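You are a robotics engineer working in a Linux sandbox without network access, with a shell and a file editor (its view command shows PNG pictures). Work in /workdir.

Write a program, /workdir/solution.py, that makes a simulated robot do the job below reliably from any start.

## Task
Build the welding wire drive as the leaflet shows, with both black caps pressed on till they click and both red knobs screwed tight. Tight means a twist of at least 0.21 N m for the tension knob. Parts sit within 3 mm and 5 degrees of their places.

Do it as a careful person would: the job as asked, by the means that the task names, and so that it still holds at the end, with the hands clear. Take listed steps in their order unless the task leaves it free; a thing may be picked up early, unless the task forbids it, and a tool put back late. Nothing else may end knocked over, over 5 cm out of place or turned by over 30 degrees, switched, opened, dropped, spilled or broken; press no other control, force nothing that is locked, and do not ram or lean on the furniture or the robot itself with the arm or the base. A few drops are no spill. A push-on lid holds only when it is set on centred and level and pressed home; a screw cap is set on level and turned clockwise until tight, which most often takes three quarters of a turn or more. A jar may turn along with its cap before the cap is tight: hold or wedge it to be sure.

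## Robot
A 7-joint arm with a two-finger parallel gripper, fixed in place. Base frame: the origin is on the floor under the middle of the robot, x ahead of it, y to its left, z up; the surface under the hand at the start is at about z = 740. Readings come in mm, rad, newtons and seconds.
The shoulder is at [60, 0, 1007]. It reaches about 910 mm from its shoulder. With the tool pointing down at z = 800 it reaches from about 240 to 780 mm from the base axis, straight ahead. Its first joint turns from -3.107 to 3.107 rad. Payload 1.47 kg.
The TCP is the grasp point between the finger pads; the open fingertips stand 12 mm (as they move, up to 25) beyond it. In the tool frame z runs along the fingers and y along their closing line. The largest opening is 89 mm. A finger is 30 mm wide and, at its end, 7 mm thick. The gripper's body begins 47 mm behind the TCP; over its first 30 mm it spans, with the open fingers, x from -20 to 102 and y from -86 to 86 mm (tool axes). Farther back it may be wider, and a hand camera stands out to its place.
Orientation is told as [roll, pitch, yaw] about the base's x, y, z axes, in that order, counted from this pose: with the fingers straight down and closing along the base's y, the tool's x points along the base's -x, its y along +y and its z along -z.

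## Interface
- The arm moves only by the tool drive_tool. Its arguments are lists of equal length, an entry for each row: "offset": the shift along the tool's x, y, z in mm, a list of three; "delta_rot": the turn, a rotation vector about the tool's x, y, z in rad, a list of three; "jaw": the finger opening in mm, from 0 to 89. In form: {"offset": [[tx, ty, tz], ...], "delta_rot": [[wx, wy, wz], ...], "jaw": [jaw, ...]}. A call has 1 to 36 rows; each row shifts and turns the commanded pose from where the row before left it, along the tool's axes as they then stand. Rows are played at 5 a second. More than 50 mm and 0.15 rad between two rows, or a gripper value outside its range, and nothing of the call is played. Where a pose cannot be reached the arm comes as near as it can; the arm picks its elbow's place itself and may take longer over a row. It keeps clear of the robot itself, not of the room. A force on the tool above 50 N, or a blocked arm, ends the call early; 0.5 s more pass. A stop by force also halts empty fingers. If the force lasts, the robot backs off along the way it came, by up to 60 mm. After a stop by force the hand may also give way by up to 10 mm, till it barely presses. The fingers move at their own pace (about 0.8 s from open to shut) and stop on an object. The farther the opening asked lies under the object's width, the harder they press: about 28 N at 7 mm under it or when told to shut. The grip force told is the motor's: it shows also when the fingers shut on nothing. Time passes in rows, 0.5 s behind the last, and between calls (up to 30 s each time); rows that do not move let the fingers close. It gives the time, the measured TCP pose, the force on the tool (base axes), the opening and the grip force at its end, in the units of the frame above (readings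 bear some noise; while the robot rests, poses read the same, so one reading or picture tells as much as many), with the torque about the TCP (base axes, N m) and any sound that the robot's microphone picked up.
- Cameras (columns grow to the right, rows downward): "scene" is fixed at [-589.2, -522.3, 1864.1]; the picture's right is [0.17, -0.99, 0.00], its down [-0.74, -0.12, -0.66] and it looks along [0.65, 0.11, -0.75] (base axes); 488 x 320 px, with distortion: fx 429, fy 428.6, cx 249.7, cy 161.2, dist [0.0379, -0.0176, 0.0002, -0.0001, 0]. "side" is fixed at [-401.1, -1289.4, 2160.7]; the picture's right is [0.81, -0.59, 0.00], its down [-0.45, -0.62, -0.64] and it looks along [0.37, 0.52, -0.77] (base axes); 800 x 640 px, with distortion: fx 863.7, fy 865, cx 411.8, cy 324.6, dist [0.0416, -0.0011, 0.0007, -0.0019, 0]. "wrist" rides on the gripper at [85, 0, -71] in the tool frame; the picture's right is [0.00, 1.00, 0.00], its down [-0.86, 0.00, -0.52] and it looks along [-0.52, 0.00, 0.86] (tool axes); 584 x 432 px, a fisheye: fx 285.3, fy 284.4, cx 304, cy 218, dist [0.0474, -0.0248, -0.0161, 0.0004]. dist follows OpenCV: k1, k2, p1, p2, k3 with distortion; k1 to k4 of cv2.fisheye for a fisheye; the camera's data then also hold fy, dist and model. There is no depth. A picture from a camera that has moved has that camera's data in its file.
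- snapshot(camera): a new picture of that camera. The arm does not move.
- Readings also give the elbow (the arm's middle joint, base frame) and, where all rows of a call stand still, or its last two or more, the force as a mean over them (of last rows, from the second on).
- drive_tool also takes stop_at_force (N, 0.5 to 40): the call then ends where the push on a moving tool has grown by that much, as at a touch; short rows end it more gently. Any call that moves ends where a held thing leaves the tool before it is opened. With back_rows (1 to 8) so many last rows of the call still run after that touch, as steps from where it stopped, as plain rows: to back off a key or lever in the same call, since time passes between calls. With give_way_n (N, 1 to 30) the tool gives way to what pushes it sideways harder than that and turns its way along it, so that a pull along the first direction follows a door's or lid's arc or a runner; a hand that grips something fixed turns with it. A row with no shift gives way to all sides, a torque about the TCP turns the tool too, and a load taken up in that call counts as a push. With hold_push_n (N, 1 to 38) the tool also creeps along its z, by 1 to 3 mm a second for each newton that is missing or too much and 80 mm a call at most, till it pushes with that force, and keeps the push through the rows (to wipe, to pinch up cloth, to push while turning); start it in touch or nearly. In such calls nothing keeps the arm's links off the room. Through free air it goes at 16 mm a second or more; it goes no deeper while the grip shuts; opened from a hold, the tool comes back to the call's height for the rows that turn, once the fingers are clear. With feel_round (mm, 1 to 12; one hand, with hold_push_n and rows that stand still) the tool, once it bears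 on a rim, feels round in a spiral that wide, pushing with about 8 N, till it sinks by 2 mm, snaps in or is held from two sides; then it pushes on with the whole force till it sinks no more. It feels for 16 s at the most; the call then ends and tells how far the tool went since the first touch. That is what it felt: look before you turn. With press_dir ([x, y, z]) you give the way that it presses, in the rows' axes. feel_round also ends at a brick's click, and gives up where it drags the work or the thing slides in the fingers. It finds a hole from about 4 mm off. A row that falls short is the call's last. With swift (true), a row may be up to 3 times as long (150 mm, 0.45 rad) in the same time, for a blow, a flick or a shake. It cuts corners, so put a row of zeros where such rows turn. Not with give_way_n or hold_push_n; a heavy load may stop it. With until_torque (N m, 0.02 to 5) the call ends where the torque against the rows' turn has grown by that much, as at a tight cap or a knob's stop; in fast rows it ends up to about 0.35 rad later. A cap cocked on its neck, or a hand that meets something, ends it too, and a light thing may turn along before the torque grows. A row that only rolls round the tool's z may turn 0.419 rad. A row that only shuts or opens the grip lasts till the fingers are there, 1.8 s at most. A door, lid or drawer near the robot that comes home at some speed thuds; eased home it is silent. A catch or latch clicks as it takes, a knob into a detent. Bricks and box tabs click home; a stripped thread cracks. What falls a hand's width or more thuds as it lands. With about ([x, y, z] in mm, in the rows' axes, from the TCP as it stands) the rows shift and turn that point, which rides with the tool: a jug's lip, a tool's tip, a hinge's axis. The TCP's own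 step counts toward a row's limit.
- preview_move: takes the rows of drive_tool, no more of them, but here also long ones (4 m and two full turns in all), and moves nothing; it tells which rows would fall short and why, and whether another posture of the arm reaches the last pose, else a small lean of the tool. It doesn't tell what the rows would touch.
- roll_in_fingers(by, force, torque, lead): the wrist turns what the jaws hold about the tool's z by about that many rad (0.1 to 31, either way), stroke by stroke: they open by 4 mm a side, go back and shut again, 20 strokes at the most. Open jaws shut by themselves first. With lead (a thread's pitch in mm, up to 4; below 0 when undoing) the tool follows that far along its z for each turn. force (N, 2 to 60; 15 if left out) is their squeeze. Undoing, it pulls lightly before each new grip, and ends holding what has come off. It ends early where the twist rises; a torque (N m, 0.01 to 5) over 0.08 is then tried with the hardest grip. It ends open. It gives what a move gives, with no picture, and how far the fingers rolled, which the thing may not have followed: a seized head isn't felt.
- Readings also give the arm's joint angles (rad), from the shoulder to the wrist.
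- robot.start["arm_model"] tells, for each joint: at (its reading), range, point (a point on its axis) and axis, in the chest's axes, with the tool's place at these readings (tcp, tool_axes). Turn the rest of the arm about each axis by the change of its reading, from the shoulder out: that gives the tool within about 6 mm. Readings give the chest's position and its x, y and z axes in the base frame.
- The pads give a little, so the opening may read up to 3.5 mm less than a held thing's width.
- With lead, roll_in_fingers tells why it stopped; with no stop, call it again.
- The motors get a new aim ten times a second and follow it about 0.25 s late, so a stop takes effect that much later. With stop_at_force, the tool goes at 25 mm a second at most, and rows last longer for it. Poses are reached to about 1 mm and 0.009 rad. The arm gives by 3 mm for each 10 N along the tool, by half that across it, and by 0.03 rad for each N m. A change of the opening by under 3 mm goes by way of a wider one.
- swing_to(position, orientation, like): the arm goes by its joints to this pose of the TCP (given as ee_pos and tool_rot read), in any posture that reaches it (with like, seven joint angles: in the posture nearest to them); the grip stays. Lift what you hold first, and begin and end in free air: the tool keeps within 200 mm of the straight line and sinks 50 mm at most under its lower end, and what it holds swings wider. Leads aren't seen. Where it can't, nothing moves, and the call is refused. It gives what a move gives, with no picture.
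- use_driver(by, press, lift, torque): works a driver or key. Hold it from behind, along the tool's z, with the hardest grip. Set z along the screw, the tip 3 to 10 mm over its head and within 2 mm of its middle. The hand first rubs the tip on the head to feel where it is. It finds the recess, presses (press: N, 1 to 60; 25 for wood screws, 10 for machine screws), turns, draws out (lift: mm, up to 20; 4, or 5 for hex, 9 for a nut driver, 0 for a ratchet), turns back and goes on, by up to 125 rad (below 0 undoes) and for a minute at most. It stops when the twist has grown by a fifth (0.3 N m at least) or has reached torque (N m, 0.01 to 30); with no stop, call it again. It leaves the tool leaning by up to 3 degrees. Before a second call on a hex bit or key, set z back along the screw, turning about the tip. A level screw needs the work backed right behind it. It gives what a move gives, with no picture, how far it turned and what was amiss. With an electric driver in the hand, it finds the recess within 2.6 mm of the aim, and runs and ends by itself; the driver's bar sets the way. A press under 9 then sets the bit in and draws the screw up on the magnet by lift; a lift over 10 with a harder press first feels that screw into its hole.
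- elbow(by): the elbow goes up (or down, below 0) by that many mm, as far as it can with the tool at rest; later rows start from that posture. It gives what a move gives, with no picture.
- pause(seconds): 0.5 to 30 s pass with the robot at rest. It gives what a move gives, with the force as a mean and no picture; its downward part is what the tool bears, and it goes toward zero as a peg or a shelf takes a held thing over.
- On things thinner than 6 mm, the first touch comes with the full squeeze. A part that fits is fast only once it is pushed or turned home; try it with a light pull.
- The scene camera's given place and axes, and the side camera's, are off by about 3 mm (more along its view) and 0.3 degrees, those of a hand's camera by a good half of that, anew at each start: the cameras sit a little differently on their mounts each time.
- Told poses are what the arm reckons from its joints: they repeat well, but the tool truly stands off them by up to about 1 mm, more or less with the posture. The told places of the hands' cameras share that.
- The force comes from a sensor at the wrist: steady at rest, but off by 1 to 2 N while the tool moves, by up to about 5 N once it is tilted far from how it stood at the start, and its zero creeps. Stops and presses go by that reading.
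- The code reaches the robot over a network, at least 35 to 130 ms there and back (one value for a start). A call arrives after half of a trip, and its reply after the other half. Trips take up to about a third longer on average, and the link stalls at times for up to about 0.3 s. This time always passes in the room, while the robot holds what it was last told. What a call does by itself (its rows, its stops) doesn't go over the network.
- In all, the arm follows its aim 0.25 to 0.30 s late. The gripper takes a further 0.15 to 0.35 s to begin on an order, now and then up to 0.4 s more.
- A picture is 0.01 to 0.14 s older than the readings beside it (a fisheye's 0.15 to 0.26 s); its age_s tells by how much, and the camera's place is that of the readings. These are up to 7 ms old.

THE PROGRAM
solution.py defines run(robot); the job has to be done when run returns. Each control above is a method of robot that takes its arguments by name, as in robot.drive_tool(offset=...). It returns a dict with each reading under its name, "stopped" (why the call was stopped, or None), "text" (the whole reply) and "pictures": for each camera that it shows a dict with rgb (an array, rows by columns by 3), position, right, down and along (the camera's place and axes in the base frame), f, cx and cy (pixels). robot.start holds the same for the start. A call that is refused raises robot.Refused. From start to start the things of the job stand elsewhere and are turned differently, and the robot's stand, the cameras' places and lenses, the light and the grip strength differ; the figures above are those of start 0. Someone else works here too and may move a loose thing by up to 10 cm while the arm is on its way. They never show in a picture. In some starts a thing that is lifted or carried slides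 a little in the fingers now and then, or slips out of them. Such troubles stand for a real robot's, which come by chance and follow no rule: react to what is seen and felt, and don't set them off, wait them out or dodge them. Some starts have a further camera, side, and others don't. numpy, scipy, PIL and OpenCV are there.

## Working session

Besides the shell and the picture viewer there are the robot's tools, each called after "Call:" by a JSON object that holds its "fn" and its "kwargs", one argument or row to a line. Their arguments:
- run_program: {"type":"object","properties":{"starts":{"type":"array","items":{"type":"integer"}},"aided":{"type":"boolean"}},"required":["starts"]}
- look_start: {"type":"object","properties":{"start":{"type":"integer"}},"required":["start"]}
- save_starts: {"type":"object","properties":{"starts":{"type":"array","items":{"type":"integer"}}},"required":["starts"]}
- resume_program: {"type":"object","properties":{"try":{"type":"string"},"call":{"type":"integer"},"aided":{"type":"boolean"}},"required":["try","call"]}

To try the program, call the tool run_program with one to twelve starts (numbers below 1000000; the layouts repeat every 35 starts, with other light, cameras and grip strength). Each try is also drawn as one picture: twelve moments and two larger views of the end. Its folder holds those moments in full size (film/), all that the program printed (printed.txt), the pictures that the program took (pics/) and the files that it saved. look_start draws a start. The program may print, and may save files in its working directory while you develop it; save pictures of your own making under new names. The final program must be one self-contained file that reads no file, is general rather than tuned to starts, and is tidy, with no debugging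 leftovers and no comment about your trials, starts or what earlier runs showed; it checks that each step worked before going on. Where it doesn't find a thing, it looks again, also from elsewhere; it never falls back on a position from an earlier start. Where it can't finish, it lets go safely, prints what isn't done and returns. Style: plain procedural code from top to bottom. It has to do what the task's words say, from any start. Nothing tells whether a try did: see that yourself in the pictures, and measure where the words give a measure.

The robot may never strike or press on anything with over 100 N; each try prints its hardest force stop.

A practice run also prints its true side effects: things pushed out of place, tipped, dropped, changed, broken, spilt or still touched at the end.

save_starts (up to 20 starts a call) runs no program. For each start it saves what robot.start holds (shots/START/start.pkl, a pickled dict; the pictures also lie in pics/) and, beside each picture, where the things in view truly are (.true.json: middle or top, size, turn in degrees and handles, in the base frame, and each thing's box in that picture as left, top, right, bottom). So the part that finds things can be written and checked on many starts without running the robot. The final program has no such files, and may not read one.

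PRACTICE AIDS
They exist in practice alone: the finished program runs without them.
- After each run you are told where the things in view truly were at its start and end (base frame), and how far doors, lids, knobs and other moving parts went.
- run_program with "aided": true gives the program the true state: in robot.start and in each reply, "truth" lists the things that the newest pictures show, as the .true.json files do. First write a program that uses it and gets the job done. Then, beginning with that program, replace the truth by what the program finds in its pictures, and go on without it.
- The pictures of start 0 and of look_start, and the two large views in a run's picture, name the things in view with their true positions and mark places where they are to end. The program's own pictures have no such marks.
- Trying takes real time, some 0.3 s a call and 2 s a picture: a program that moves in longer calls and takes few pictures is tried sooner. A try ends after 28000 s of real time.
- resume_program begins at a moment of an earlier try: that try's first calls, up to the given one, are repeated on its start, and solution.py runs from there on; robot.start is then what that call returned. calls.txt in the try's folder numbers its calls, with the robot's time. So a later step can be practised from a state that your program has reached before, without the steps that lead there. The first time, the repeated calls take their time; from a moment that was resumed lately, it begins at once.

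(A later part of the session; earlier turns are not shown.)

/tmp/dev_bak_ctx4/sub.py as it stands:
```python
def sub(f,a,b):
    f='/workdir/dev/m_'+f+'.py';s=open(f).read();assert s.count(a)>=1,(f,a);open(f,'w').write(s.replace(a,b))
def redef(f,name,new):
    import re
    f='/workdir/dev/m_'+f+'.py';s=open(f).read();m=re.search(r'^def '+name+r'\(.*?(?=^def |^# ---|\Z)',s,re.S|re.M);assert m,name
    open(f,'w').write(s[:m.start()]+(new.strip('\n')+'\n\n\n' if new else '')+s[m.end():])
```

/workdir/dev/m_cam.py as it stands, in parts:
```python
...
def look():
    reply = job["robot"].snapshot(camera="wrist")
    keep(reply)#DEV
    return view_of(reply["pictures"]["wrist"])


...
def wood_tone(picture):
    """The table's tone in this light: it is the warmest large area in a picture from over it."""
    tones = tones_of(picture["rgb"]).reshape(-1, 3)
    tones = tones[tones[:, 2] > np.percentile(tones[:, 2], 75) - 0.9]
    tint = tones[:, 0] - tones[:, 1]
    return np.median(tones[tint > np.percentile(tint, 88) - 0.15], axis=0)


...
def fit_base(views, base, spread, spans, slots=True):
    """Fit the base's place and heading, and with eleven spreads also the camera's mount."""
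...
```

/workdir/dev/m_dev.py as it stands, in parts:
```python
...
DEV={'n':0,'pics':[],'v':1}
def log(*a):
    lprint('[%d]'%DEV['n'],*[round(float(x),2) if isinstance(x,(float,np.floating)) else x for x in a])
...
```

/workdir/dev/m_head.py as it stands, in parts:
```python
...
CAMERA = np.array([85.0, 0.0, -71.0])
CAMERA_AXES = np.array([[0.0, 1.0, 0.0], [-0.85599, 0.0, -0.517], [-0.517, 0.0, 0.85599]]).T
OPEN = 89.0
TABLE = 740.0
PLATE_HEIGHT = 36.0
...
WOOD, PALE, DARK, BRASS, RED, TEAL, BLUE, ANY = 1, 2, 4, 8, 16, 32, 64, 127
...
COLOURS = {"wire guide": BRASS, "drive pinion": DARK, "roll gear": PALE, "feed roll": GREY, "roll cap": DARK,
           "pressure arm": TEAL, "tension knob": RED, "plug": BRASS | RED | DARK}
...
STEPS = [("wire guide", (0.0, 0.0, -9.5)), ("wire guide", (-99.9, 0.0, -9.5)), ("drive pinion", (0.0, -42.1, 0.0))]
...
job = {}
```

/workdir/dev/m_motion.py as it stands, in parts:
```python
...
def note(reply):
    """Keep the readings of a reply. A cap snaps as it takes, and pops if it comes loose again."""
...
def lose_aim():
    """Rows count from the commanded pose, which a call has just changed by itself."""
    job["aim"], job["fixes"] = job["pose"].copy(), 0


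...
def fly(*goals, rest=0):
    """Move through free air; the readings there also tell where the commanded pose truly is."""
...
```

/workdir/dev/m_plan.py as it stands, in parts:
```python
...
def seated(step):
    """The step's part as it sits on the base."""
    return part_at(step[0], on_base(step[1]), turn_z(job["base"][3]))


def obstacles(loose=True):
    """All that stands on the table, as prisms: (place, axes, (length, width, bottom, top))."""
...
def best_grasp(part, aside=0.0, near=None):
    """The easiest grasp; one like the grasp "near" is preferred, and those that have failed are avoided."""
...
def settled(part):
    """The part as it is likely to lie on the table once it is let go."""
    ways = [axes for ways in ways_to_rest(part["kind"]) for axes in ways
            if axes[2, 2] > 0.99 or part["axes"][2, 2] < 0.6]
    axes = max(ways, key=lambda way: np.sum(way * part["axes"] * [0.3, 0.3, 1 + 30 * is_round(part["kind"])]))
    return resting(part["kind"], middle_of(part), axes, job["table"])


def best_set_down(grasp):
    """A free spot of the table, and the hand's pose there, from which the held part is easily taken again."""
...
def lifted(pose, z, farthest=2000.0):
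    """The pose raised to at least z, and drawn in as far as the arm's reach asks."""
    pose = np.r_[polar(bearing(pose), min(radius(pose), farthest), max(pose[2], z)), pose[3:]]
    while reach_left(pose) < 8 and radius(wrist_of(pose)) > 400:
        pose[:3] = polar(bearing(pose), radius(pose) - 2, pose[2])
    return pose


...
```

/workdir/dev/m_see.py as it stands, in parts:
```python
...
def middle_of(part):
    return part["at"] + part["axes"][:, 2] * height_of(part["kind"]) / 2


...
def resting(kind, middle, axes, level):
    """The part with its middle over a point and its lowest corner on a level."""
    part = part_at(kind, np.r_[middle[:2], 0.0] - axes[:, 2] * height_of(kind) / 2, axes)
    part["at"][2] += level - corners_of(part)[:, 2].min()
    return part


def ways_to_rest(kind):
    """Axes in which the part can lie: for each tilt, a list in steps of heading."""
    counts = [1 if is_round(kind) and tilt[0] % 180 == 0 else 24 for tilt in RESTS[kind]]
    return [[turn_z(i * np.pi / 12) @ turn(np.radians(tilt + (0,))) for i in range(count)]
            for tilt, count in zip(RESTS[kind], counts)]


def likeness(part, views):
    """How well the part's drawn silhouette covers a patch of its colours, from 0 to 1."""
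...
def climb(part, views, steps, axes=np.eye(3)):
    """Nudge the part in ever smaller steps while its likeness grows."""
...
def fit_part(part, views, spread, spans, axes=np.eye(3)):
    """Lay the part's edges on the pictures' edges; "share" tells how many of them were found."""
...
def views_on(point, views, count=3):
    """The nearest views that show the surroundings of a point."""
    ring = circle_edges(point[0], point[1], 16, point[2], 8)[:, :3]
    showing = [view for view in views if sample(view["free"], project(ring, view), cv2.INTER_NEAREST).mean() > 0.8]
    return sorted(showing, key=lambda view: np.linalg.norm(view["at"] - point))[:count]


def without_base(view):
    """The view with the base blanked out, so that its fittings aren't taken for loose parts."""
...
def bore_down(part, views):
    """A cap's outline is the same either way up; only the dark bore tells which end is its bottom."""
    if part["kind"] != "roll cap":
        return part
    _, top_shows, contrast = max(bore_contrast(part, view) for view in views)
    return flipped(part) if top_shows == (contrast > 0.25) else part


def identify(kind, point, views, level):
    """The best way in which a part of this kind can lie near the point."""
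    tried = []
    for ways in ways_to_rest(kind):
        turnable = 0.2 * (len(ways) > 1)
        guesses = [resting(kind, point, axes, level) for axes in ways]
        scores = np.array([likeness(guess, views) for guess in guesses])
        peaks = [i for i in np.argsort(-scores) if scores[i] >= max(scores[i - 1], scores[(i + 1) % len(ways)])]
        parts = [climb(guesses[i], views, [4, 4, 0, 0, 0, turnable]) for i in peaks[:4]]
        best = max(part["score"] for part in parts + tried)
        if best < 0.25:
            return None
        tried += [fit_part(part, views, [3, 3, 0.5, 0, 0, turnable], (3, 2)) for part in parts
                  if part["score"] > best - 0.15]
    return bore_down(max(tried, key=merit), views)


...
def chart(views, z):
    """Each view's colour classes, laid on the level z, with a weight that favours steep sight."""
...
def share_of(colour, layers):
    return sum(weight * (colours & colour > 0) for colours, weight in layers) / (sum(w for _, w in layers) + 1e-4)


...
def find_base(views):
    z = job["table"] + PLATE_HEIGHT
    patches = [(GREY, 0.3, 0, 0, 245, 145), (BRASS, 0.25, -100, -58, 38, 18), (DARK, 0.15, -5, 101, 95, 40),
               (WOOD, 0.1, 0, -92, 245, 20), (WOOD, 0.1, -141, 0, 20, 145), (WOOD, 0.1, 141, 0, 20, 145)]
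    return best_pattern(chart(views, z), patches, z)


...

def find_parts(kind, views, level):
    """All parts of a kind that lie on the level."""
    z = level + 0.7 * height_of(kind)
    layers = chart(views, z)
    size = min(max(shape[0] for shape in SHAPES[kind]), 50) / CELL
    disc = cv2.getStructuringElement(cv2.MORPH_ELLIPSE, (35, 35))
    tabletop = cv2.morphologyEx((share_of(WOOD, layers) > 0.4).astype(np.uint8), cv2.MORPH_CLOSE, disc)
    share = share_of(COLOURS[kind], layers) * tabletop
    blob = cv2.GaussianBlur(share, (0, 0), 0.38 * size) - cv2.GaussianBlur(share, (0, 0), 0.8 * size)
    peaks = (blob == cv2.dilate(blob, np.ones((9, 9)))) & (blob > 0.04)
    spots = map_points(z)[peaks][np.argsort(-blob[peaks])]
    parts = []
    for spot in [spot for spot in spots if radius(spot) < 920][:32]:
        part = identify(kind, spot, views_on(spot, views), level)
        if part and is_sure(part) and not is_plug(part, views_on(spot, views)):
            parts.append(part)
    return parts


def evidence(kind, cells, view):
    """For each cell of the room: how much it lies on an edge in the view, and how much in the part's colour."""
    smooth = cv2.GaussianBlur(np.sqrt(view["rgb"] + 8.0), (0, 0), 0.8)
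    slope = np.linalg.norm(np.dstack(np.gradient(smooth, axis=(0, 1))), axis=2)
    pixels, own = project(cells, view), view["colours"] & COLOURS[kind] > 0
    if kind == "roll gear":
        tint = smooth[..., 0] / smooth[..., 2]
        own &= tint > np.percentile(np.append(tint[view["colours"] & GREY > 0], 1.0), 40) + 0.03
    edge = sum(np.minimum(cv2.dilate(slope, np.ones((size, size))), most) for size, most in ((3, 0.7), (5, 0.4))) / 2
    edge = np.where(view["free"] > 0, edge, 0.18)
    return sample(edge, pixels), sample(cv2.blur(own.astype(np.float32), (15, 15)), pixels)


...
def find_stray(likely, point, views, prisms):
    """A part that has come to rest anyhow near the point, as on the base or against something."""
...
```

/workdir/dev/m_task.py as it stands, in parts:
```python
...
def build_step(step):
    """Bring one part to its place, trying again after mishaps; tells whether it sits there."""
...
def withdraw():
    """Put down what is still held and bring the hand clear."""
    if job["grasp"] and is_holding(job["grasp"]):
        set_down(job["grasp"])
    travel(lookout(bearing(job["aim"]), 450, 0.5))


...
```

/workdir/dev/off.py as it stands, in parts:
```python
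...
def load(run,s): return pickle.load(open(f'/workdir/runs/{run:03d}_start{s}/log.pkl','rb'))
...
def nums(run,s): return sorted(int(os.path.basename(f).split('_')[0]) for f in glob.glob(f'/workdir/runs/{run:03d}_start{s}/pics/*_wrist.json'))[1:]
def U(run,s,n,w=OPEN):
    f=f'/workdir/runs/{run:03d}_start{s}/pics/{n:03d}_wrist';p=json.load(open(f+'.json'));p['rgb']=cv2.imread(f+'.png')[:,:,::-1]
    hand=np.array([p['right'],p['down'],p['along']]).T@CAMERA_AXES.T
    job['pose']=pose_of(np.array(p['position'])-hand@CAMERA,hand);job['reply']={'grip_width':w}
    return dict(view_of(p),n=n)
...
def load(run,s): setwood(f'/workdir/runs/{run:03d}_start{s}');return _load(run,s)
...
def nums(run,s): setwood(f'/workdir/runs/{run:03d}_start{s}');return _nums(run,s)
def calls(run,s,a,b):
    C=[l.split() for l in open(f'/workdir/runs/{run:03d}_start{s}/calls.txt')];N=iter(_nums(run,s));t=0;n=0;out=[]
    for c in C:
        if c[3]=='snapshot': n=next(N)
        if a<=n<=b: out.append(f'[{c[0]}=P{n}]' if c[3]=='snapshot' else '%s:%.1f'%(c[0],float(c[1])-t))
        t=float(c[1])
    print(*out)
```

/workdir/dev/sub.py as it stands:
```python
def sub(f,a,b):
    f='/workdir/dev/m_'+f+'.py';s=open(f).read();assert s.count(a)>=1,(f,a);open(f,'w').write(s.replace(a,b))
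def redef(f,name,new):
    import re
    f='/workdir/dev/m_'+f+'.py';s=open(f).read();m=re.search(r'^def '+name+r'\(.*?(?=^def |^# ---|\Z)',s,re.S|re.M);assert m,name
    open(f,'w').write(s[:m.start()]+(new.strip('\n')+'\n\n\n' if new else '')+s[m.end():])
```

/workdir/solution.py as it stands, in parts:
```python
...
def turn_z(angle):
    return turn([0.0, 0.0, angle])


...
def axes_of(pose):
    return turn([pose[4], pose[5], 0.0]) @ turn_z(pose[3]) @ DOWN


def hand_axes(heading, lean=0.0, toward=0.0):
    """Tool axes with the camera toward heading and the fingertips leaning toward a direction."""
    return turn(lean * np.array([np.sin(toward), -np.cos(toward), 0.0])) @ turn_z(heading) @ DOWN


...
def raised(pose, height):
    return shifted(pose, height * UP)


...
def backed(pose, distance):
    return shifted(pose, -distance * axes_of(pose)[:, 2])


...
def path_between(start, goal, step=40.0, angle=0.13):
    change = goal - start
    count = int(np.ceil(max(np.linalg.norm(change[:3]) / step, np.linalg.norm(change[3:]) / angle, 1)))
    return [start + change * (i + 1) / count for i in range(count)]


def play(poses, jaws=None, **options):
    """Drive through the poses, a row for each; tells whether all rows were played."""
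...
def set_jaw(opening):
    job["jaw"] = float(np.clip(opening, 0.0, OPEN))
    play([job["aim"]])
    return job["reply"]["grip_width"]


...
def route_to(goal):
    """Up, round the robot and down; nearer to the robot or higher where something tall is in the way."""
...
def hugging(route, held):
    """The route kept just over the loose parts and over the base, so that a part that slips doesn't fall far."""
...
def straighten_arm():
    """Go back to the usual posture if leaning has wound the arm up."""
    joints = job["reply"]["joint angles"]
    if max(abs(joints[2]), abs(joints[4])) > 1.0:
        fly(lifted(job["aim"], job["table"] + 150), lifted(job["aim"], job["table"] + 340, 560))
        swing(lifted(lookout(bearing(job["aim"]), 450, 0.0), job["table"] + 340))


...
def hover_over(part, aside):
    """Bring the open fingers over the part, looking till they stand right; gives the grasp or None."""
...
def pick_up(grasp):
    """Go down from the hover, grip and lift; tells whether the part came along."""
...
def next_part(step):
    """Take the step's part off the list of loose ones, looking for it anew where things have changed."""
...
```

```bash
cd /workdir && cat >> dev/off.py <<'EOF'

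def show(p): return '%s %s z%s %.2f %.2f'%(p['kind'],middle_of(p).round(1),p['axes'][:,2].round(2),p.get('score',0),p.get('share',0))
def groups(run,s):
    """[(kind,[n..])] with S=survey, A=four close views, h=low view"""
    out=[]
    for n in nums(run,s):
        p=json.load(open(f'/workdir/runs/{run:03d}_start{s}/pics/{n:03d}_wrist.json'));hand=np.array([p['right'],p['down'],p['along']]).T@CAMERA_AXES.T;t=np.array(p['position'])-hand@CAMERA
        k='S' if t[2]>1000 else 'A' if t[2]>885 else 'h'
        if out and out[-1][0]==k: out[-1][1].append(n)
        else: out.append((k,[n]))
    return out
def setup(run,s,built=0):
    """calibrate offline from the first survey of an unaided run"""
    G=groups(run,s);job.update(mount=np.zeros(7),table=740.,built=[],parts=[],bystanders=[])
    views=[U(run,s,n) for n in G[0][1]];base=find_base(views)[1]
    base,_=fit_base(views_on(base[:3],views),base,[5,5,2,.05],(6,4,2))
    values,share=fit_base([U(run,s,n) for n in G[1][1][:4]],base,[5,5,5,0.05,2,2,3,0.004,0.004,0.004,0.003],(9,7,4,2,2))
    job.update(base=values[:4],mount=values[4:],table=values[2]-PLATE_HEIGHT,built=STEPS[:built]);print('calib',values[:4],round(share,2))
    return G
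EOF
cat > dev/t40.py <<'EOF'
exec(open('/workdir/dev/off.py').read())
for s,c,first in ((117,[538,170,752],375),(118,[371,-331,752],297)):
    G=setup(26,s,10)
    for k,N in G:
        if k=='S' and N[0]>=first:
            views=[without_base(U(26,s,n)) for n in N]
            if s==118 and N[0]>357: c=[368,-222,752]
            print(s,N[0],[show(p) for p in find_parts('pressure arm',views,job['table'])])
            vs=views_on(np.array(c,float),views)
            p=identify('pressure arm',np.array(c,float),vs,job['table']);print('  at truth',p and show(p))
            for ways in ways_to_rest('pressure arm'):
                g=max((resting('pressure arm',np.array(c,float),a,job['table']) for a in ways),key=lambda g:likeness(g,vs))
                g=climb(g,vs,[4,4,0,0,0,.2]);print('    ',show(fit_part(g,vs,[3,3,.5,0,0,.2],(3,2))))
            if N[0]>first+60: break
EOF
python3 dev/t40.py
```

```text
calib [397.93 251.82 776.17   0.8 ] 0.96
117 375 ['pressure arm [641.6   6.9 752.2] z[-0.  0.  1.] 0.87 0.80']
  at truth pressure arm [538.  168.  751.8] z[-0.  0. -1.] 0.89 0.88
     pressure arm [538.8 168.5 752.3] z[0. 0. 1.] 0.36 0.30
     pressure arm [539.1 167.4 755.6] z[ 0.54  0.55 -0.64] 0.60 0.37
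     pressure arm [538.  168.  751.8] z[-0.  0. -1.] 0.89 0.87
     pressure arm [537.3 167.4 761.8] z[-0.33  0.49  0.81] 0.33 0.33
117 426 []
  at truth pressure arm [538.5 167.4 752.7] z[ 0. -0. -1.] 0.83 0.78
     pressure arm [539.2 166.9 752.4] z[-0. -0.  1.] 0.39 0.37
     pressure arm [542.7 171.4 755.7] z[-0.61 -0.46 -0.64] 0.58 0.43
     pressure arm [538.5 167.4 752.7] z[ 0. -0. -1.] 0.83 0.78
     pressure arm [538.6 167.9 761.8] z[ 0.35 -0.47  0.81] 0.37 0.38
117 458 []
  at truth pressure arm [537.8 167.7 752.9] z[ 0.  0. -1.] 0.86 0.82
     pressure arm [539.  165.9 752.4] z[-0. -0.  1.] 0.38 0.33
     pressure arm [534.5 165.9 755.5] z[ 0.58  0.5  -0.64] 0.63 0.38
     pressure arm [537.8 167.7 752.9] z[ 0.  0. -1.] 0.86 0.82
     pressure arm [537.6 167.2 761.9] z[-0.34  0.48  0.81] 0.38 0.40
calib [532.48 -62.62 775.55   1.54] 0.98
118 297 []
  at truth None
     pressure arm [ 366.7 -330.7  751.8] z[-0. -0.  1.] 0.22 0.17
     pressure arm [ 372.5 -326.2  755.1] z[ 0.33 -0.69 -0.64] 0.37 0.18
     pressure arm [ 359.3 -307.1  751.4] z[ 0. -0. -1.] 0.88 0.88
     pressure arm [ 367.6 -332.4  761.3] z[-0.49 -0.32  0.81] 0.25 0.17
118 333 []
  at truth None
     pressure arm [ 367.5 -331.6  751.8] z[ 0. -0.  1.] 0.22 0.24
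     pressure arm [ 371.7 -312.8  755.2] z[ 0.65 -0.41 -0.64] 0.52 0.21
     pressure arm [ 359.6 -307.2  751.9] z[-0.  0. -1.] 0.88 0.86
     pressure arm [ 369.2 -331.3  761.3] z[0.34 0.48 0.81] 0.23 0.19
118 360 []
  at truth pressure arm [ 368.3 -223.2  751.7] z[ 0. -0. -1.] 0.87 0.81
     pressure arm [ 368.9 -219.9  751.7] z[-0. -0.  1.] 0.34 0.33
     pressure arm [ 365.7 -222.5  755.1] z[ 0.77  0.01 -0.64] 0.62 0.35
     pressure arm [ 368.3 -223.2  751.7] z[ 0. -0. -1.] 0.87 0.81
     pressure arm [ 368.2 -223.5  761.3] z[ 0.   -0.59  0.81] 0.32 0.38
```

```bash
cd /workdir && python3 - <<'EOF'
exec(open('dev/sub.py').read())
redef('see','identify','''def identify(kind, point, views, level):
    """The best way in which a part of this kind can lie near the point, which may be at one end of a pressure arm."""
    tried, shifts = [], (0, 30) if kind == "pressure arm" else (0,)
    for ways in ways_to_rest(kind):
        turnable = 0.2 * (len(ways) > 1)
        guesses = [resting(kind, point + shift * axes[:, 0], axes, level) for shift in shifts for axes in ways]
        scores = np.array([likeness(guess, views) for guess in guesses])
        peaks = [i for i in np.argsort(-scores) if scores[i] >= max(scores[i - 1], scores[(i + 1) % len(scores)])]
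        parts = [climb(guesses[i], views, [4, 4, 0, 0, 0, turnable]) for i in peaks[:4]]
        best = max(part["score"] for part in parts + tried)
        if best < 0.2:
            return None
        tried += [fit_part(part, views, [3, 3, 0.5, 0, 0, turnable], (3, 2)) for part in parts
                  if part["score"] > best - 0.15]
    return bore_down(max(tried, key=merit), views)
''')
sub('see','''40) + 0.03
''','''40) + 0.03
    if kind == "pressure arm":
        own = bridged(own, 121)
''')
sub('see','''    disc = cv2.getStructuringElement(cv2.MORPH_ELLIPSE, (35, 35))
    tabletop = cv2.morphologyEx((share_of(WOOD, layers) > 0.4).astype(np.uint8), cv2.MORPH_CLOSE, disc)
    share = share_of(COLOURS[kind], layers) * tabletop
''','''    share = share_of(COLOURS[kind], layers) * bridged(share_of(WOOD, layers) > 0.4, 35)
''')
sub('see','''def find_parts(kind''','''def bridged(mask, gap):
    """The mask with its narrower gaps filled."""
    disc = cv2.getStructuringElement(cv2.MORPH_ELLIPSE, (gap, gap))
    return cv2.morphologyEx(mask.astype(np.uint8), cv2.MORPH_CLOSE, disc)


def find_parts(kind''')
EOF
cat > dev/t40.py <<'EOF'
exec(open('/workdir/dev/off.py').read());exec(open('/workdir/dev/m_task.py').read())
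for s,first in ((117,375),(118,297)):
    G=setup(26,s,10)
    for k,N in G:
        if N[0]<first: continue
        t=time.time()
        if k=='S':
            views=[without_base(U(26,s,n)) for n in N]
            P=find_parts('pressure arm',views,job['table'])
            print(s,N[0],[show(p) for p in P],round(time.time()-t))
            if N[0]==first:
                job["bare"] = share_of(WOOD, chart(views, job["table"])) > 0.5
                p=min(P,key=lambda p:p['axes'][2,2])
                for i in range(5):
                    g=best_grasp(p);print('   grasp',g['pose'],round(g['cost']),g['width'],g['direct'])
                    if g['direct']: break
                    job['pose']=g['pose'];sp=best_set_down(g);p=settled(sp['part']);print('   down',sp['pose'],round(sp['cost']),sp['part']['axes'][2].round(2),p['axes'][2].round(2))
        elif k=='A' and N[0]<first+80:
            vs=[U(26,s,n) for n in N[:4]];pt=np.mean([v['at']+215*v['axes'][:,2] for v in vs],axis=0)
            p=find_stray(seated(STEPS[10]),pt,vs,obstacles());print(s,N[0],'stray',pt,p and show(p),round(time.time()-t))
EOF
python3 dev/t40.py
```

```text
calib [397.93 251.82 776.17   0.8 ] 0.96
117 375 ['pressure arm [641.6   6.9 752.2] z[-0.  0.  1.] 0.87 0.80', 'pressure arm [538.  168.  751.8] z[-0.  0. -1.] 0.89 0.88', 'pressure arm [538.  168.  751.8] z[-0.  0. -1.] 0.89 0.87'] 11
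   grasp [544.01 165.13 771.89  -0.45   0.21   0.44] 33 39.5 False
   down [623.78 205.07 789.22  -1.26  -1.03  -0.34] 32 [ 0.88 -0.47 -0.  ] [ 0.    0.77 -0.64]
   grasp [630.   178.06 775.03   1.57   1.08  -0.  ] 30 39.5 False
   down [627.22 198.4  770.24   1.88  -0.47  -0.15] 1 [-0.    0.64  0.77] [0. 0. 1.]
   grasp [633.   180.   780.56   0.26   0.     0.  ] 0 19.7 True
117 401 stray [497.81 129.62 778.25] pressure arm [538.6 167.9 753.1] z[-0.01 -0.01 -1.  ] 0.94 0.85 15
117 426 ['pressure arm [538.5 167.4 752.7] z[ 0. -0. -1.] 0.83 0.78', 'pressure arm [538.4 167.4 752.7] z[ 0. -0. -1.] 0.83 0.78'] 5
117 449 stray [498.18 128.66 789.89] pressure arm [538.  167.6 752.7] z[-0.01  0.01 -1.  ] 0.93 0.75 20
117 458 ['pressure arm [537.8 167.7 752.9] z[ 0.  0. -1.] 0.86 0.82', 'pressure arm [538.5 167.9 752.3] z[ 0.  0. -1.] 0.85 0.80'] 9
117 491 ['pressure arm [538.7 167.9 752.3] z[ 0.  0. -1.] 0.89 0.88', 'pressure arm [538.7 167.9 752.3] z[ 0.  0. -1.] 0.89 0.88'] 10
117 525 ['pressure arm [538.5 167.6 752.5] z[-0. -0. -1.] 0.85 0.86', 'pressure arm [538.5 167.6 752.5] z[-0. -0. -1.] 0.85 0.85'] 7
calib [532.48 -62.62 775.55   1.54] 0.98
118 297 ['pressure arm [ 359.3 -307.1  751.4] z[ 0. -0. -1.] 0.88 0.88', 'pressure arm [ 359.3 -307.1  751.4] z[ 0. -0. -1.] 0.88 0.88'] 8
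   grasp [ 362.55 -312.87  771.5    -1.06    0.43    0.24] 33 39.5 False
   down [ 424.27 -367.5   788.42   -1.33   -1.05   -0.25] 37 [ 0.88 -0.48 -0.  ] [ 0.    0.77 -0.64]
   grasp [ 429.   -389.16  783.13   -1.57    0.49   -0.  ] 36 39.5 False
   down [ 483.85 -377.85  765.61   -1.82   -1.05    0.26] 1 [-0.    0.64  0.77] [0. 0. 1.]
   grasp [ 477.   -405.    779.95   -0.26    0.      0.  ] 0 19.7 True
118 323 stray [ 483.18 -242.91  774.57] pressure arm [ 359.5 -307.7  752.3] z[-0.05  0.01 -1.  ] 0.91 0.87 19
118 333 ['pressure arm [ 359.6 -307.2  751.8] z[-0.  0. -1.] 0.88 0.86', 'pressure arm [ 359.4 -307.2  751.8] z[-0.  0. -1.] 0.89 0.91'] 10
118 360 ['pressure arm [ 367.2 -222.9  751.6] z[-0. -0. -1.] 0.88 0.86', 'pressure arm [ 368.1 -223.2  751.8] z[ 0. -0. -1.] 0.87 0.81'] 12
118 397 ['pressure arm [ 367.1 -222.9  751.7] z[ 0. -0. -1.] 0.89 0.90', 'pressure arm [ 367.1 -222.9  751.7] z[ 0. -0. -1.] 0.89 0.91'] 9
118 431 ['pressure arm [ 367.4 -222.8  751.9] z[-0.  0. -1.] 0.89 0.93', 'pressure arm [ 367.4 -222.9  752.2] z[-0.  0. -1.] 0.89 0.93'] 10
118 463 ['pressure arm [ 367.4 -223.   752.1] z[ 0. -0. -1.] 0.88 0.91', 'pressure arm [ 367.3 -222.9  751.9] z[-0. -0. -1.] 0.89 0.96'] 12
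```

```bash
cd /workdir; cat dev/build.sh dev/x_cap.py dev/x_drop.py dev/m_dev.py dev/m_tail.py dev/ev.py
```

```text
cd /workdir/dev && cat m_head.py m_dev.py m_motion.py m_cam.py m_see.py m_plan.py m_task.py $1 m_tail.py > ../solution.py && python3 -m py_compile ../solution.py

def run(robot):
    wood = np.array([.18, -.28, 5.0])
    job.update(robot=robot, shoulder=np.array(robot.start["chest position"]) + [60.0, 0.0, 0.0], table=TABLE, jaw=14.3,
               mount=np.zeros(7), wood=wood, first_wood=wood, base=None, clicked=False)
    note(robot.start); lose_aim()
    def tr(tag):
        r = robot.snapshot(camera="wrist"); keep(r)
        lprint(tag, [(t["name"][-4:], t["centre"], t["tilt"], t["foot_top_z"]) for t in r["truth"] if np.linalg.norm(np.array(t["centre"][:2]) - [378, -280]) < 9])
    tr("start")
    move(raised(job["aim"], -42), stop_at_force=5); tr("down")
    play([job["aim"]] * 2, hold_push_n=10, feel_round=3); lose_aim(); tr("felt")
    move(raised(job["aim"], -6), stop_at_force=5); tr("down")
    let_go(34.3); tr("free")
    job["base"] = np.r_[0, 0, 776.0, np.radians(-137)]
    job["base"][:2] = np.array([379.2, -280.5]) - on_base(STEPS[7][1])[:2]
    press_cap(STEPS[7]); tr("pressed")

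carry_real=carry
DROPPED=set()
def carry(grasp,goal):
    k=len(job['built'])
    if 'rng' not in DEV: DEV['rng']=np.random.default_rng(int(abs(job['robot'].start['ee_pos'][1])*10+job['robot'].start['pictures']['wrist']['f']*100))
    rng=DEV['rng']
    if k not in DROPPED:
        DROPPED.add(k)
        if rng.random()<0.4:
            route=[job['aim']]+hugging(route_to(goal),grasp['held']);ps=[p for a,b in zip(route,route[1:]) for p in path_between(a,b) if np.abs(a-b).max()>1e-3]
            i=int(rng.integers(len(ps)));ps=ps[:i+4]+[ps[:i+4][-1]]*2
            play(ps,[job['jaw']]*i+[grasp['width']+14]*(len(ps)-i));play([job['aim']]*3,[grasp['width']+14]*3)
            log('LETFALL',(job['pose'][:3]-job['base'][:3])@turn_z(job['base'][3]))
            set_jaw(job['jaw']);job['held_at']=job['pose'][:3]
            return False
    return carry_real(grasp,goal)
import pickle, time, sys
np.set_printoptions(precision=2,suppress=True,linewidth=200)
LOGF=open('log.txt','w')
def lprint(*a): print(*a,file=LOGF,flush=True)
DEV={'n':0,'pics':[],'v':1}
def log(*a):
    lprint('[%d]'%DEV['n'],*[round(float(x),2) if isinstance(x,(float,np.floating)) else x for x in a])
KNOWN=('time','ee_pos','tool_rot','contact_force','ft_torque','grip_width','gripper_force','joint','elbow','chest','mean force')
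def trace(r):
    DEV['n']+=1
    extra=[l for l in r['text'].split('\n') if not l.startswith(KNOWN)]
    extra=[l.replace("the force on the tool changed by as much as was asked; the commanded pose now lies on the row's line, as far along as the tool got",'touch') for l in extra]
    f=sys._getframe(2);names=[]
    while f and f.f_code.co_name!='run' and len(names)<4: names.append(f.f_code.co_name);f=f.f_back
    lprint('   .',DEV['n'],r['time'],'<'.join(n for n in names if n not in('play','move')),r['ee_pos'],'F',r['contact_force'],'T',r['ft_torque'],'w',r['grip_width'],r['gripper_force'],'q',np.array(r['joint angles']).round(1).tolist(),*extra)
def keep(r):
    p=r['pictures']['wrist'];DEV['truth']=r.get('truth')
    if 'heard' in r['text']: lprint('   . PIC',r['text'])
    DEV['n']+=1
    f=sys._getframe(2)
    DEV['pics'].append(dict(n=DEV['n'],tag=f.f_code.co_name,pic={k:v for k,v in p.items() if k!='rgb'},png=cv2.imencode('.png',np.asarray(p['rgb']))[1],pose=job['pose'].copy(),w=job['reply']['grip_width'],mount=job['mount'].copy(),base=np.copy(job.get('base')),kind=job.get('kind'),truth=r.get('truth'),table=job['table']))
def dump():
    pickle.dump(DEV['pics'],open('log.pkl','wb'))

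def show(p):
    s='%s %s up %s sc %.2f sh %.2f'%(p['kind'],middle_of(p).round(1),p['axes'][2].round(1),p.get('score',0),p.get('share',0))
    T=[t for t in DEV.get('truth') or [] if t['name']==p['kind']]
    if T:
        t=min(T,key=lambda t:np.linalg.norm(t['centre']-middle_of(p)));s+=' TRUE %s tilt %s'%((t['centre']-middle_of(p)).round(1),t['tilt'])
    return s
run_real=run
def run(robot):
    t0=time.process_time()
    try: run_real(robot)
    finally: dump();log('cpu',time.process_time()-t0)
import re,sys
run,s=sys.argv[1:3];a,b=(int(x) for x in (sys.argv[3:5] or (0,9999)));pat=sys.argv[5] if len(sys.argv)>5 else 'LETFALL|STRAY|BLOCKED|EMPTY|DROPPED|JAMMED| hover |grasp|set down|missing|found| held|placed'
kind=''
for l in open(f'/workdir/runs/{int(run):03d}_start{s}/log.txt'):
    n=re.match(r'\[(\d+)\]|   \. (\d+)',l);n=int(n[1] or n[2]) if n else -1
    if '=====' in l: kind=l.split("'")[1]
    if a<=n<=b and re.search(pat,l) and ('found' not in l or kind in l) and 'missing []' not in l:
        l=re.sub(r'[Tq] \[[^]]*\]','',l);l=re.sub(r'(\d\d+)\.\d*',r'\1',l);l=re.sub(r' +',' ',l).replace('[ ','[').replace(' ]',']').replace(kind+' ','');print(l.strip()[:170])
```

```bash
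cd /workdir && cat > dev/x_resume.py <<'EOF'

BUILT = 10
def run(robot):
    wood = wood_tone(robot.snapshot(camera="wrist")["pictures"]["wrist"])
    job.update(robot=robot, shoulder=np.array(robot.start["chest position"]) + [60.0, 0.0, 0.0], table=TABLE, jaw=OPEN,
               mount=np.zeros(7), first_wood=wood, wood=wood, base=None, calibrated=False, stale=True, sweeps=0,
               grasp=None, lost_at={}, parts=[], built=STEPS[:BUILT], bystanders=[])
    note(robot.start); lose_aim()
    fly(lifted(job["aim"], TABLE + 340))
    for step in STEPS[BUILT:]:
        if not build_step(step): break
        job["built"].append(step)
    withdraw(); look(); print(len(job["built"]))
EOF
sh dev/build.sh x_resume.py
```

```text
(no output)
```

Call:
{"fn": "resume_program", "kwargs": {
  "try": "026_start117",
  "call": 338,
  "aided": true
}}

```text
start 117: the program ran to its end; ended at 1207 s after 89 calls; force stops 0; side effects: none; picture: runs/027_start117/film.png
truly, at the start (base frame, mm): wire drive base middle [388.0, 281.0, 783.0], turned 46.0 degrees; drive pinion middle [50.0, 640.0, 752.0], turned 33.0 degrees; wire guide middle [330.0, 487.0, 757.0], turned -43.0 degrees; roll gear middle [92.0, 411.0, 752.0], turned -150.0 degrees; feed roll middle [211.0, 455.0, 747.0], turned -88.0 degrees; pressure arm middle [641.0, 10.0, 752.0], turned 128.0 degrees; wire guide middle [157.0, 355.0, 757.0], turned -1.0 degrees; roll gear middle [98.0, 535.0, 752.0], turned 133.0 degrees; feed roll middle [148.0, 717.0, 747.0], turned 65.0 degrees; pressure arm middle [499.0, 131.0, 752.0], turned -34.0 degrees; roll cap middle [374.0, 63.0, 748.0], turned -123.0 degrees; tension knob middle [588.0, 283.0, 752.0], turned -53.0 degrees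; roll cap middle [592.0, 86.0, 748.0], turned 28.0 degrees; tension knob middle [544.0, 225.0, 752.0], turned -20.0 degrees; green plug middle [678.0, -146.0, 749.0], turned 45.0 degrees; red plug middle [729.0, -95.0, 749.0], turned 45.0 degrees
truly, at the end (base frame, mm): wire drive base middle [388.0, 281.0, 783.0], turned 46.0 degrees; drive pinion middle [428.0, 224.0, 788.0], turned -26.0 degrees; wire guide middle [397.0, 253.0, 784.0], turned -134.0 degrees; roll gear middle [444.0, 271.0, 788.0], turned -174.0 degrees; feed roll middle [444.0, 271.0, 793.0], turned -130.0 degrees; pressure arm middle [415.0, 301.0, 800.0], turned -134.0 degrees; wire guide middle [328.0, 182.0, 784.0], turned -134.0 degrees; roll gear middle [381.0, 207.0, 788.0], turned 79.0 degrees; feed roll middle [381.0, 206.0, 793.0], turned 18.0 degrees; pressure arm middle [538.0, 170.0, 752.0], turned -53.0 degrees; roll cap middle [444.0, 272.0, 810.0], turned -144.0 degrees; tension knob middle [330.0, 213.0, 824.0], turned -58.0 degrees; roll cap middle [381.0, 207.0, 810.0], turned 51.0 degrees; tension knob middle [437.0, 323.0, 824.0], turned -13.0 degrees; leaflet middle [503.0, 641.0, 873.0], turned -51.0 degrees
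13
```

```bash
cd /workdir && sed -i 's/^BUILT = 10/BUILT = 9/' dev/x_resume.py && sh dev/build.sh x_resume.py && grep -n "^BUILT" solution.py
```

```text
1502:BUILT = 9
```

Call:
{"fn": "resume_program", "kwargs": {
  "try": "026_start117",
  "call": 338,
  "aided": true
}}

```text
start 117: the program ran to its end; ended at 1498 s after 218 calls; force stops 0; side effects: none; picture: runs/028_start117/film.png
truly, at the start (base frame, mm): wire drive base middle [388.0, 281.0, 783.0], turned 46.0 degrees; drive pinion middle [50.0, 640.0, 752.0], turned 33.0 degrees; wire guide middle [330.0, 487.0, 757.0], turned -43.0 degrees; roll gear middle [92.0, 411.0, 752.0], turned -150.0 degrees; feed roll middle [211.0, 455.0, 747.0], turned -88.0 degrees; pressure arm middle [641.0, 10.0, 752.0], turned 128.0 degrees; wire guide middle [157.0, 355.0, 757.0], turned -1.0 degrees; roll gear middle [98.0, 535.0, 752.0], turned 133.0 degrees; feed roll middle [148.0, 717.0, 747.0], turned 65.0 degrees; pressure arm middle [499.0, 131.0, 752.0], turned -34.0 degrees; roll cap middle [374.0, 63.0, 748.0], turned -123.0 degrees; tension knob middle [588.0, 283.0, 752.0], turned -53.0 degrees; roll cap middle [592.0, 86.0, 748.0], turned 28.0 degrees; tension knob middle [544.0, 225.0, 752.0], turned -20.0 degrees; green plug middle [678.0, -146.0, 749.0], turned 45.0 degrees; red plug middle [729.0, -95.0, 749.0], turned 45.0 degrees
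truly, at the end (base frame, mm): wire drive base middle [388.0, 281.0, 783.0], turned 46.0 degrees; drive pinion middle [429.0, 224.0, 788.0], turned -26.0 degrees; wire guide middle [397.0, 253.0, 784.0], turned -134.0 degrees; roll gear middle [444.0, 271.0, 788.0], turned -174.0 degrees; feed roll middle [444.0, 271.0, 793.0], turned -130.0 degrees; pressure arm middle [352.0, 235.0, 800.0], turned -134.0 degrees; wire guide middle [328.0, 182.0, 784.0], turned -134.0 degrees; roll gear middle [381.0, 207.0, 788.0], turned 79.0 degrees; feed roll middle [381.0, 206.0, 793.0], turned 18.0 degrees; pressure arm middle [414.0, 300.0, 800.0], turned -134.0 degrees; roll cap middle [444.0, 272.0, 810.0], turned -144.0 degrees; tension knob middle [437.0, 323.0, 824.0], turned -48.0 degrees; roll cap middle [381.0, 207.0, 810.0], turned 51.0 degrees; tension knob middle [330.0, 212.0, 824.0], turned -48.0 degrees; leaflet middle [503.0, 641.0, 873.0], turned -51.0 degrees
13
```

```bash
cd /workdir && python3 dev/ev.py 28 117 0 9999; python3 dev/final.py && cp solution.py dev/final_v4.py
```

```text
[38] found [642 10 752] up [0. 0. 1.] sc 0.84 sh 0.86 TRUE [-1.9 -0.1 -0.1] tilt 0
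[38] found [538 170 752] up [0. 0. -1.] sc 0.85 sh 0.78 TRUE [-0.9 -0.3 -0.3] tilt 180
[38] grasp [642 10 780 -0.91 0. 0.] 0.46 33 True
[41] hover [641 10 752] up [0. 0. 1.] sc 0.95 sh 0.96 TRUE [-0.2 -0.5 -0.4] tilt 0
[47] held [0. 0. 0.] 0.0 [353 236 856] up [0. 0. 1.] sc 0.79 sh 0.81 TRUE [-0.9 -0.7 -1.1] tilt 0 steady 0.79 0.72 [0.8 0.3 1.3]
. 50 834 lower_onto<fit_on<build_step [351, 235, 827] F [-0.8, -1.2, -0.1] w 19 23 the tool went since the first touch: [-1.0, -0.2, -1.3] stopped in row 2: it sank and b
[53] placed [-0.07 0.26 0.8] 1.24 [352 235 800] up [0. 0. 1.] sc 0.93 sh 0.80 TRUE [-0.3 -0.8 -0.7] tilt 0
[53] grasp [541 164 772 -1.23 0.46 0.16] 33 53 False
[56] hover [537 171 752] up [0. -0. -1.] sc 0.98 sh 0.72 TRUE [0.5 -1.2 -0.6] tilt 180
[60] set down [544 65 790 -1.48 -1.08 -0.1] 20
[64] grasp [546 32 788 1.57 0.5 -0.] 19 33 False
[67] hover None
[88] found [517 112 752] up [0. 0. -1.] sc 0.87 sh 0.78 TRUE [-0.7 -0.6 -0.3] tilt 180
[88] grasp [523 115 772 0.5 -0.24 0.43] 32 53 False
[92] hover [515 111 752] up [-0. -0. -1.] sc 0.96 sh 0.73 TRUE [1.4 0.4 -0.5] tilt 180
[96] set down [594 92 786 0.71 0.71 -0.82] 36
[103] grasp [610 105 783 0.52 -0.24 0.42] 35 53 False
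[106] hover None
[131] found [599 90 751] up [0. -0. 1.] sc 0.85 sh 0.77 TRUE [-0.1 -0.1 0.2] tilt 0
[131] grasp [599 90 779 -0.56 0. 0.] 0.36 33 True
[133] hover [598 90 752] up [-0. 0. 1.] sc 0.95 sh 0.96 TRUE [0.6 -0.8 -0.6] tilt 0
[140] held [0. 0. 0.] 0.0 [414 298 850] up [0. -0. 1.] sc 0.82 sh 0.61 TRUE [0.6 1.1 -0.9] tilt 1 steady 0.78 0.35 [-0.5 -1. -3.2]
. 143 1057 lower_onto<fit_on<build_step [414, 300, 831] F [-0.2, -0.8, -1.3] w 19 22 the tool went since the first touch: [-0.4, 0.4, -10] stopped in row 2: it sank and b
[149] placed [0. 0.03 1.07] 1.02 [414 300 801] up [0. 0. 1.] sc 0.85 sh 0.72 TRUE [-0.9 -0.1 -1.] tilt 0
[149] grasp [544 225 774 0.44 0. 0.] 0.13 43 True
[151] hover [544 224 752] up [0. -0. 1.] sc 0.95 sh 0.62 TRUE [-0.1 0.3 -0.] tilt 0
[157] held [9. 0. 0.] 2.28 [327 212 848] up [-0. -0. 1.] sc 0.96 sh 0.65 TRUE [2.8 0.8 2.8] tilt 0 steady 0.85 0.13 [-2.2 -1.1 -6.2]
[157] set down [438 83 775 0.22 -0. 0.] 1.57
[182] found [439 84 751] up [-0. 0. 1.] sc 0.90 sh 0.84 TRUE [-0.6 -0.8 0.1] tilt 0
[182] found [590 282 752] up [0. -0. 1.] sc 0.89 sh 0.78 TRUE [-2.2 0.8 0.] tilt 0
[182] grasp [439 84 774 0.22 0. 0.] 0.0 43 True
[185] hover [439 83 752] up [0. -0. 1.] sc 0.95 sh 0.60 TRUE [-0.3 0.4 -0.1] tilt 0
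[191] held [0. 0. 0.] 0.0 [327 210 851] up [-0. -0. 1.] sc 0.97 sh 0.67 TRUE [2.8 1.3 2.6] tilt 0 steady 0.96 0.43 [-2.5 -1.2 -2.8]
[199] placed [-0.03 -0.07 -0.76] 0.31 [329 212 823] up [0. -0. 1.] sc 0.95 sh 0.62 TRUE [0.5 -0.1 0.6] tilt 0
[199] grasp [590 282 774 0.49 0. 0.] 0.0 43 True
[201] hover [588 282 752] up [-0. -0. 1.] sc 0.95 sh 0.66 TRUE [-0.4 0.4 0.] tilt 0
[208] held [0. 0. 0.] 0.0 [436 320 852] up [-0. 0. 1.] sc 0.93 sh 0.55 TRUE [0.7 1.2 1.4] tilt 0 steady 0.92 0.50 [-1. -1.6 -1.3]
[216] placed [-0.2 -0.01 0.68] 0.35 [437 323 824] up [-0. 0. 1.] sc 0.95 sh 0.63 TRUE [-0. -0.3 -0.5] tilt 0
lines 1441 unused ['run']
```

```bash
cd /workdir && python3 -c "
exec(open('dev/off.py').read())
for s,a,b in ((121,87,100),(121,150,162),(121,181,184),(121,202,211),(121,330,337),(121,361,370),(123,215,224),(123,296,305),(123,327,353),(117,185,203)):
    print(s,end=' ');calls(26,s,a,b)
"
```

```text
121 [72=P87] 73:4.2 [74=P89] 75:1.5 76:2.3 77:1.1 78:2.7 79:1.4 80:1.2 81:3.3 82:1.1 [83=P100] 84:2.0
121 [128=P150] 129:4.0 [130=P153] 131:1.4 132:2.3 133:1.4 134:2.2 135:2.2 136:3.6 137:1.0 138:0.9 [139=P162] 140:2.0
121 [155=P181] 156:3.7 157:0.9 [158=P184] 159:1.6
121 [174=P202] 175:1.4 176:2.2 177:1.4 178:2.1 179:1.2 180:1.2 181:3.4 182:1.0 [183=P211] 184:1.7
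121 [295=P330] 296:4.0 297:2.5 298:1.2 299:1.2 300:3.2 301:1.2 [302=P337] 303:2.1
121 [324=P361] 325:1.1 326:2.5 327:18.0 328:2.6 329:1.1 330:1.0 [331=P368] 332:2.4 [333=P370] 334:1.3 335:2.3 336:1.8 337:2.3 338:3.0
123 [183=P215] 184:1.5 185:2.3 186:1.4 187:2.2 188:1.4 189:1.3 190:2.6 191:1.0 [192=P224] 193:1.9
123 [257=P296] 258:1.3 259:2.2 260:1.4 261:2.7 262:1.4 263:1.3 264:3.2 265:1.2 [266=P305] 267:2.0
123 [287=P327] 288:1.8 289:2.3 290:1.2 291:2.3 292:11.0 293:2.8 294:1.2 295:1.3 296:2.2 297:2.9 298:2.6 299:4.0 [300=P341] 301:2.9 [302=P343] 303:4.8 304:4.1 [305=P347] 306:5.6 307:3.9 [308=P350] 309:4.8 310:1.5 [311=P353] 312:1.7
117 [160=P185] 161:1.0 162:3.2 163:7.2 164:1.0 165:7.3 166:1.0 167:5.9 168:1.0 169:2.9 170:3.5 171:2.6 172:1.2 173:1.2 174:2.7 175:1.1 [176=P203] 177:1.6
```

```bash
cd /workdir && cat > dev/x_tumble.py <<'EOF'

def RNG():
    if 'rng' not in DEV: DEV['rng']=np.random.default_rng(int(abs(job['robot'].start['ee_pos'][1])*10+job['robot'].start['pictures']['wrist']['f']*100))
    return DEV['rng']
def tumble(part):
    global grasps_of
    real=grasps_of;rng=RNG()
    def only(part,aside):
        for g in real(part,aside):
            l=np.arcsin(axes_of(g['pose'])[2,0])
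            if l<-.4 or l>.85: yield dict(g,righting=hand_axes(0,1.08 if l<0 else -0.49),cost=.05*g['cost']+(l<0)*side)
    side=rng.choice([-8,8]);grasps_of=only
    g=hover_over(part,0);grasps_of=real
    if g and g['cost']<40 and pick_up(g):
        spot=best_set_down(g);carry_real(g,raised(spot['pose'],rng.uniform(10,40)));set_jaw(g['opening']+8);fly(backed(job['aim'],40));straighten_arm()
        log('LETFALL tumble',job['pose'][:3]);job['lost_at'][part['kind']]=job['held_at']
    job['stale']=True
build_real=build_step
def build_step(step):
    job.update(failed=[],doubted=[],look_alikes=[],kind=step[0]);r=RNG().random();DEV['drop']=r>.85
    log('=====',step,-1)
    if r<(.25 if step[0] in ('feed roll','wire guide') else .5):
        part=next_part(step)
        if part: tumble(part)
    return build_real(step)
carry_real=carry
def carry(grasp,goal):
    if DEV.pop('drop',0):
        route=[job['aim']]+hugging(route_to(goal),grasp['held']);ps=[p for a,b in zip(route,route[1:]) for p in path_between(a,b) if np.abs(a-b).max()>1e-3]
        i=min(int(RNG().integers(5,11)),len(ps)-1);ps=ps[:i+4]+[ps[:i+4][-1]]*2
        play(ps,[job['jaw']]*i+[grasp['width']+14]*(len(ps)-i));play([job['aim']]*3,[grasp['width']+14]*3)
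        log('LETFALL carry',(job['pose'][:3]-job['base'][:3])@turn_z(job['base'][3]))
        set_jaw(job['jaw']);job['held_at']=job['pose'][:3]
        return False
    return carry_real(grasp,goal)
EOF
sh dev/build.sh x_tumble.py
python3 - <<'EOF'
import glob,re
for f in sorted(glob.glob('/workdir/runs/0[12]*_start*/log.txt')):
    L=open(f).read().split('\n');kind=''
    for i,l in enumerate(L):
        if '=====' in l and "'" in l: kind=l.split("'")[1]
        if 'left the tool' in l:
            m=re.search(r'row (\d+)',l);nx=[re.search(r'tilt (\d+)',x)[1] for x in L[i:i+140] if ('found '+kind in x or 'STRAY '+kind in x) and 'tilt' in x][:2]
            print(f.split('/')[3],kind,l.split()[3][:22],m and m[1],nx,end=' | ')
EOF
```

```text
011_start16 roll gear fly<travel<fit_on 9 ['0'] | 013_start2 wire guide pick_up<build_step 2 ['0', '0'] | 013_start2 wire guide pick_up<build_step 2 ['90'] | 013_start3 wire guide fly<travel<carry 8 ['90'] | 013_start3 feed roll fly<travel<carry 8 ['0', '0'] | 013_start6 roll gear fly<travel<carry 8 ['21'] | 013_start6 roll cap fly<travel<carry 10 ['0', '0'] | 014_start12 tension knob pick_up<build_step 1 ['0', '90'] | 014_start25 roll gear fly<carry<carry 6 ['0', '0'] | 014_start25 roll gear pick_up<build_step 2 ['0'] | 014_start25 tension knob fly<carry<carry 12 ['180', '180'] | 015_start30 feed roll pick_up<build_step 2 ['0'] | 015_start56 feed roll fly<carry<fit_on 9 ['25', '0'] | 015_start59 pressure arm fly<carry<fit_on 9 ['0', '0'] | 015_start68 pressure arm fly<carry<fit_on 10 ['0'] | 
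```

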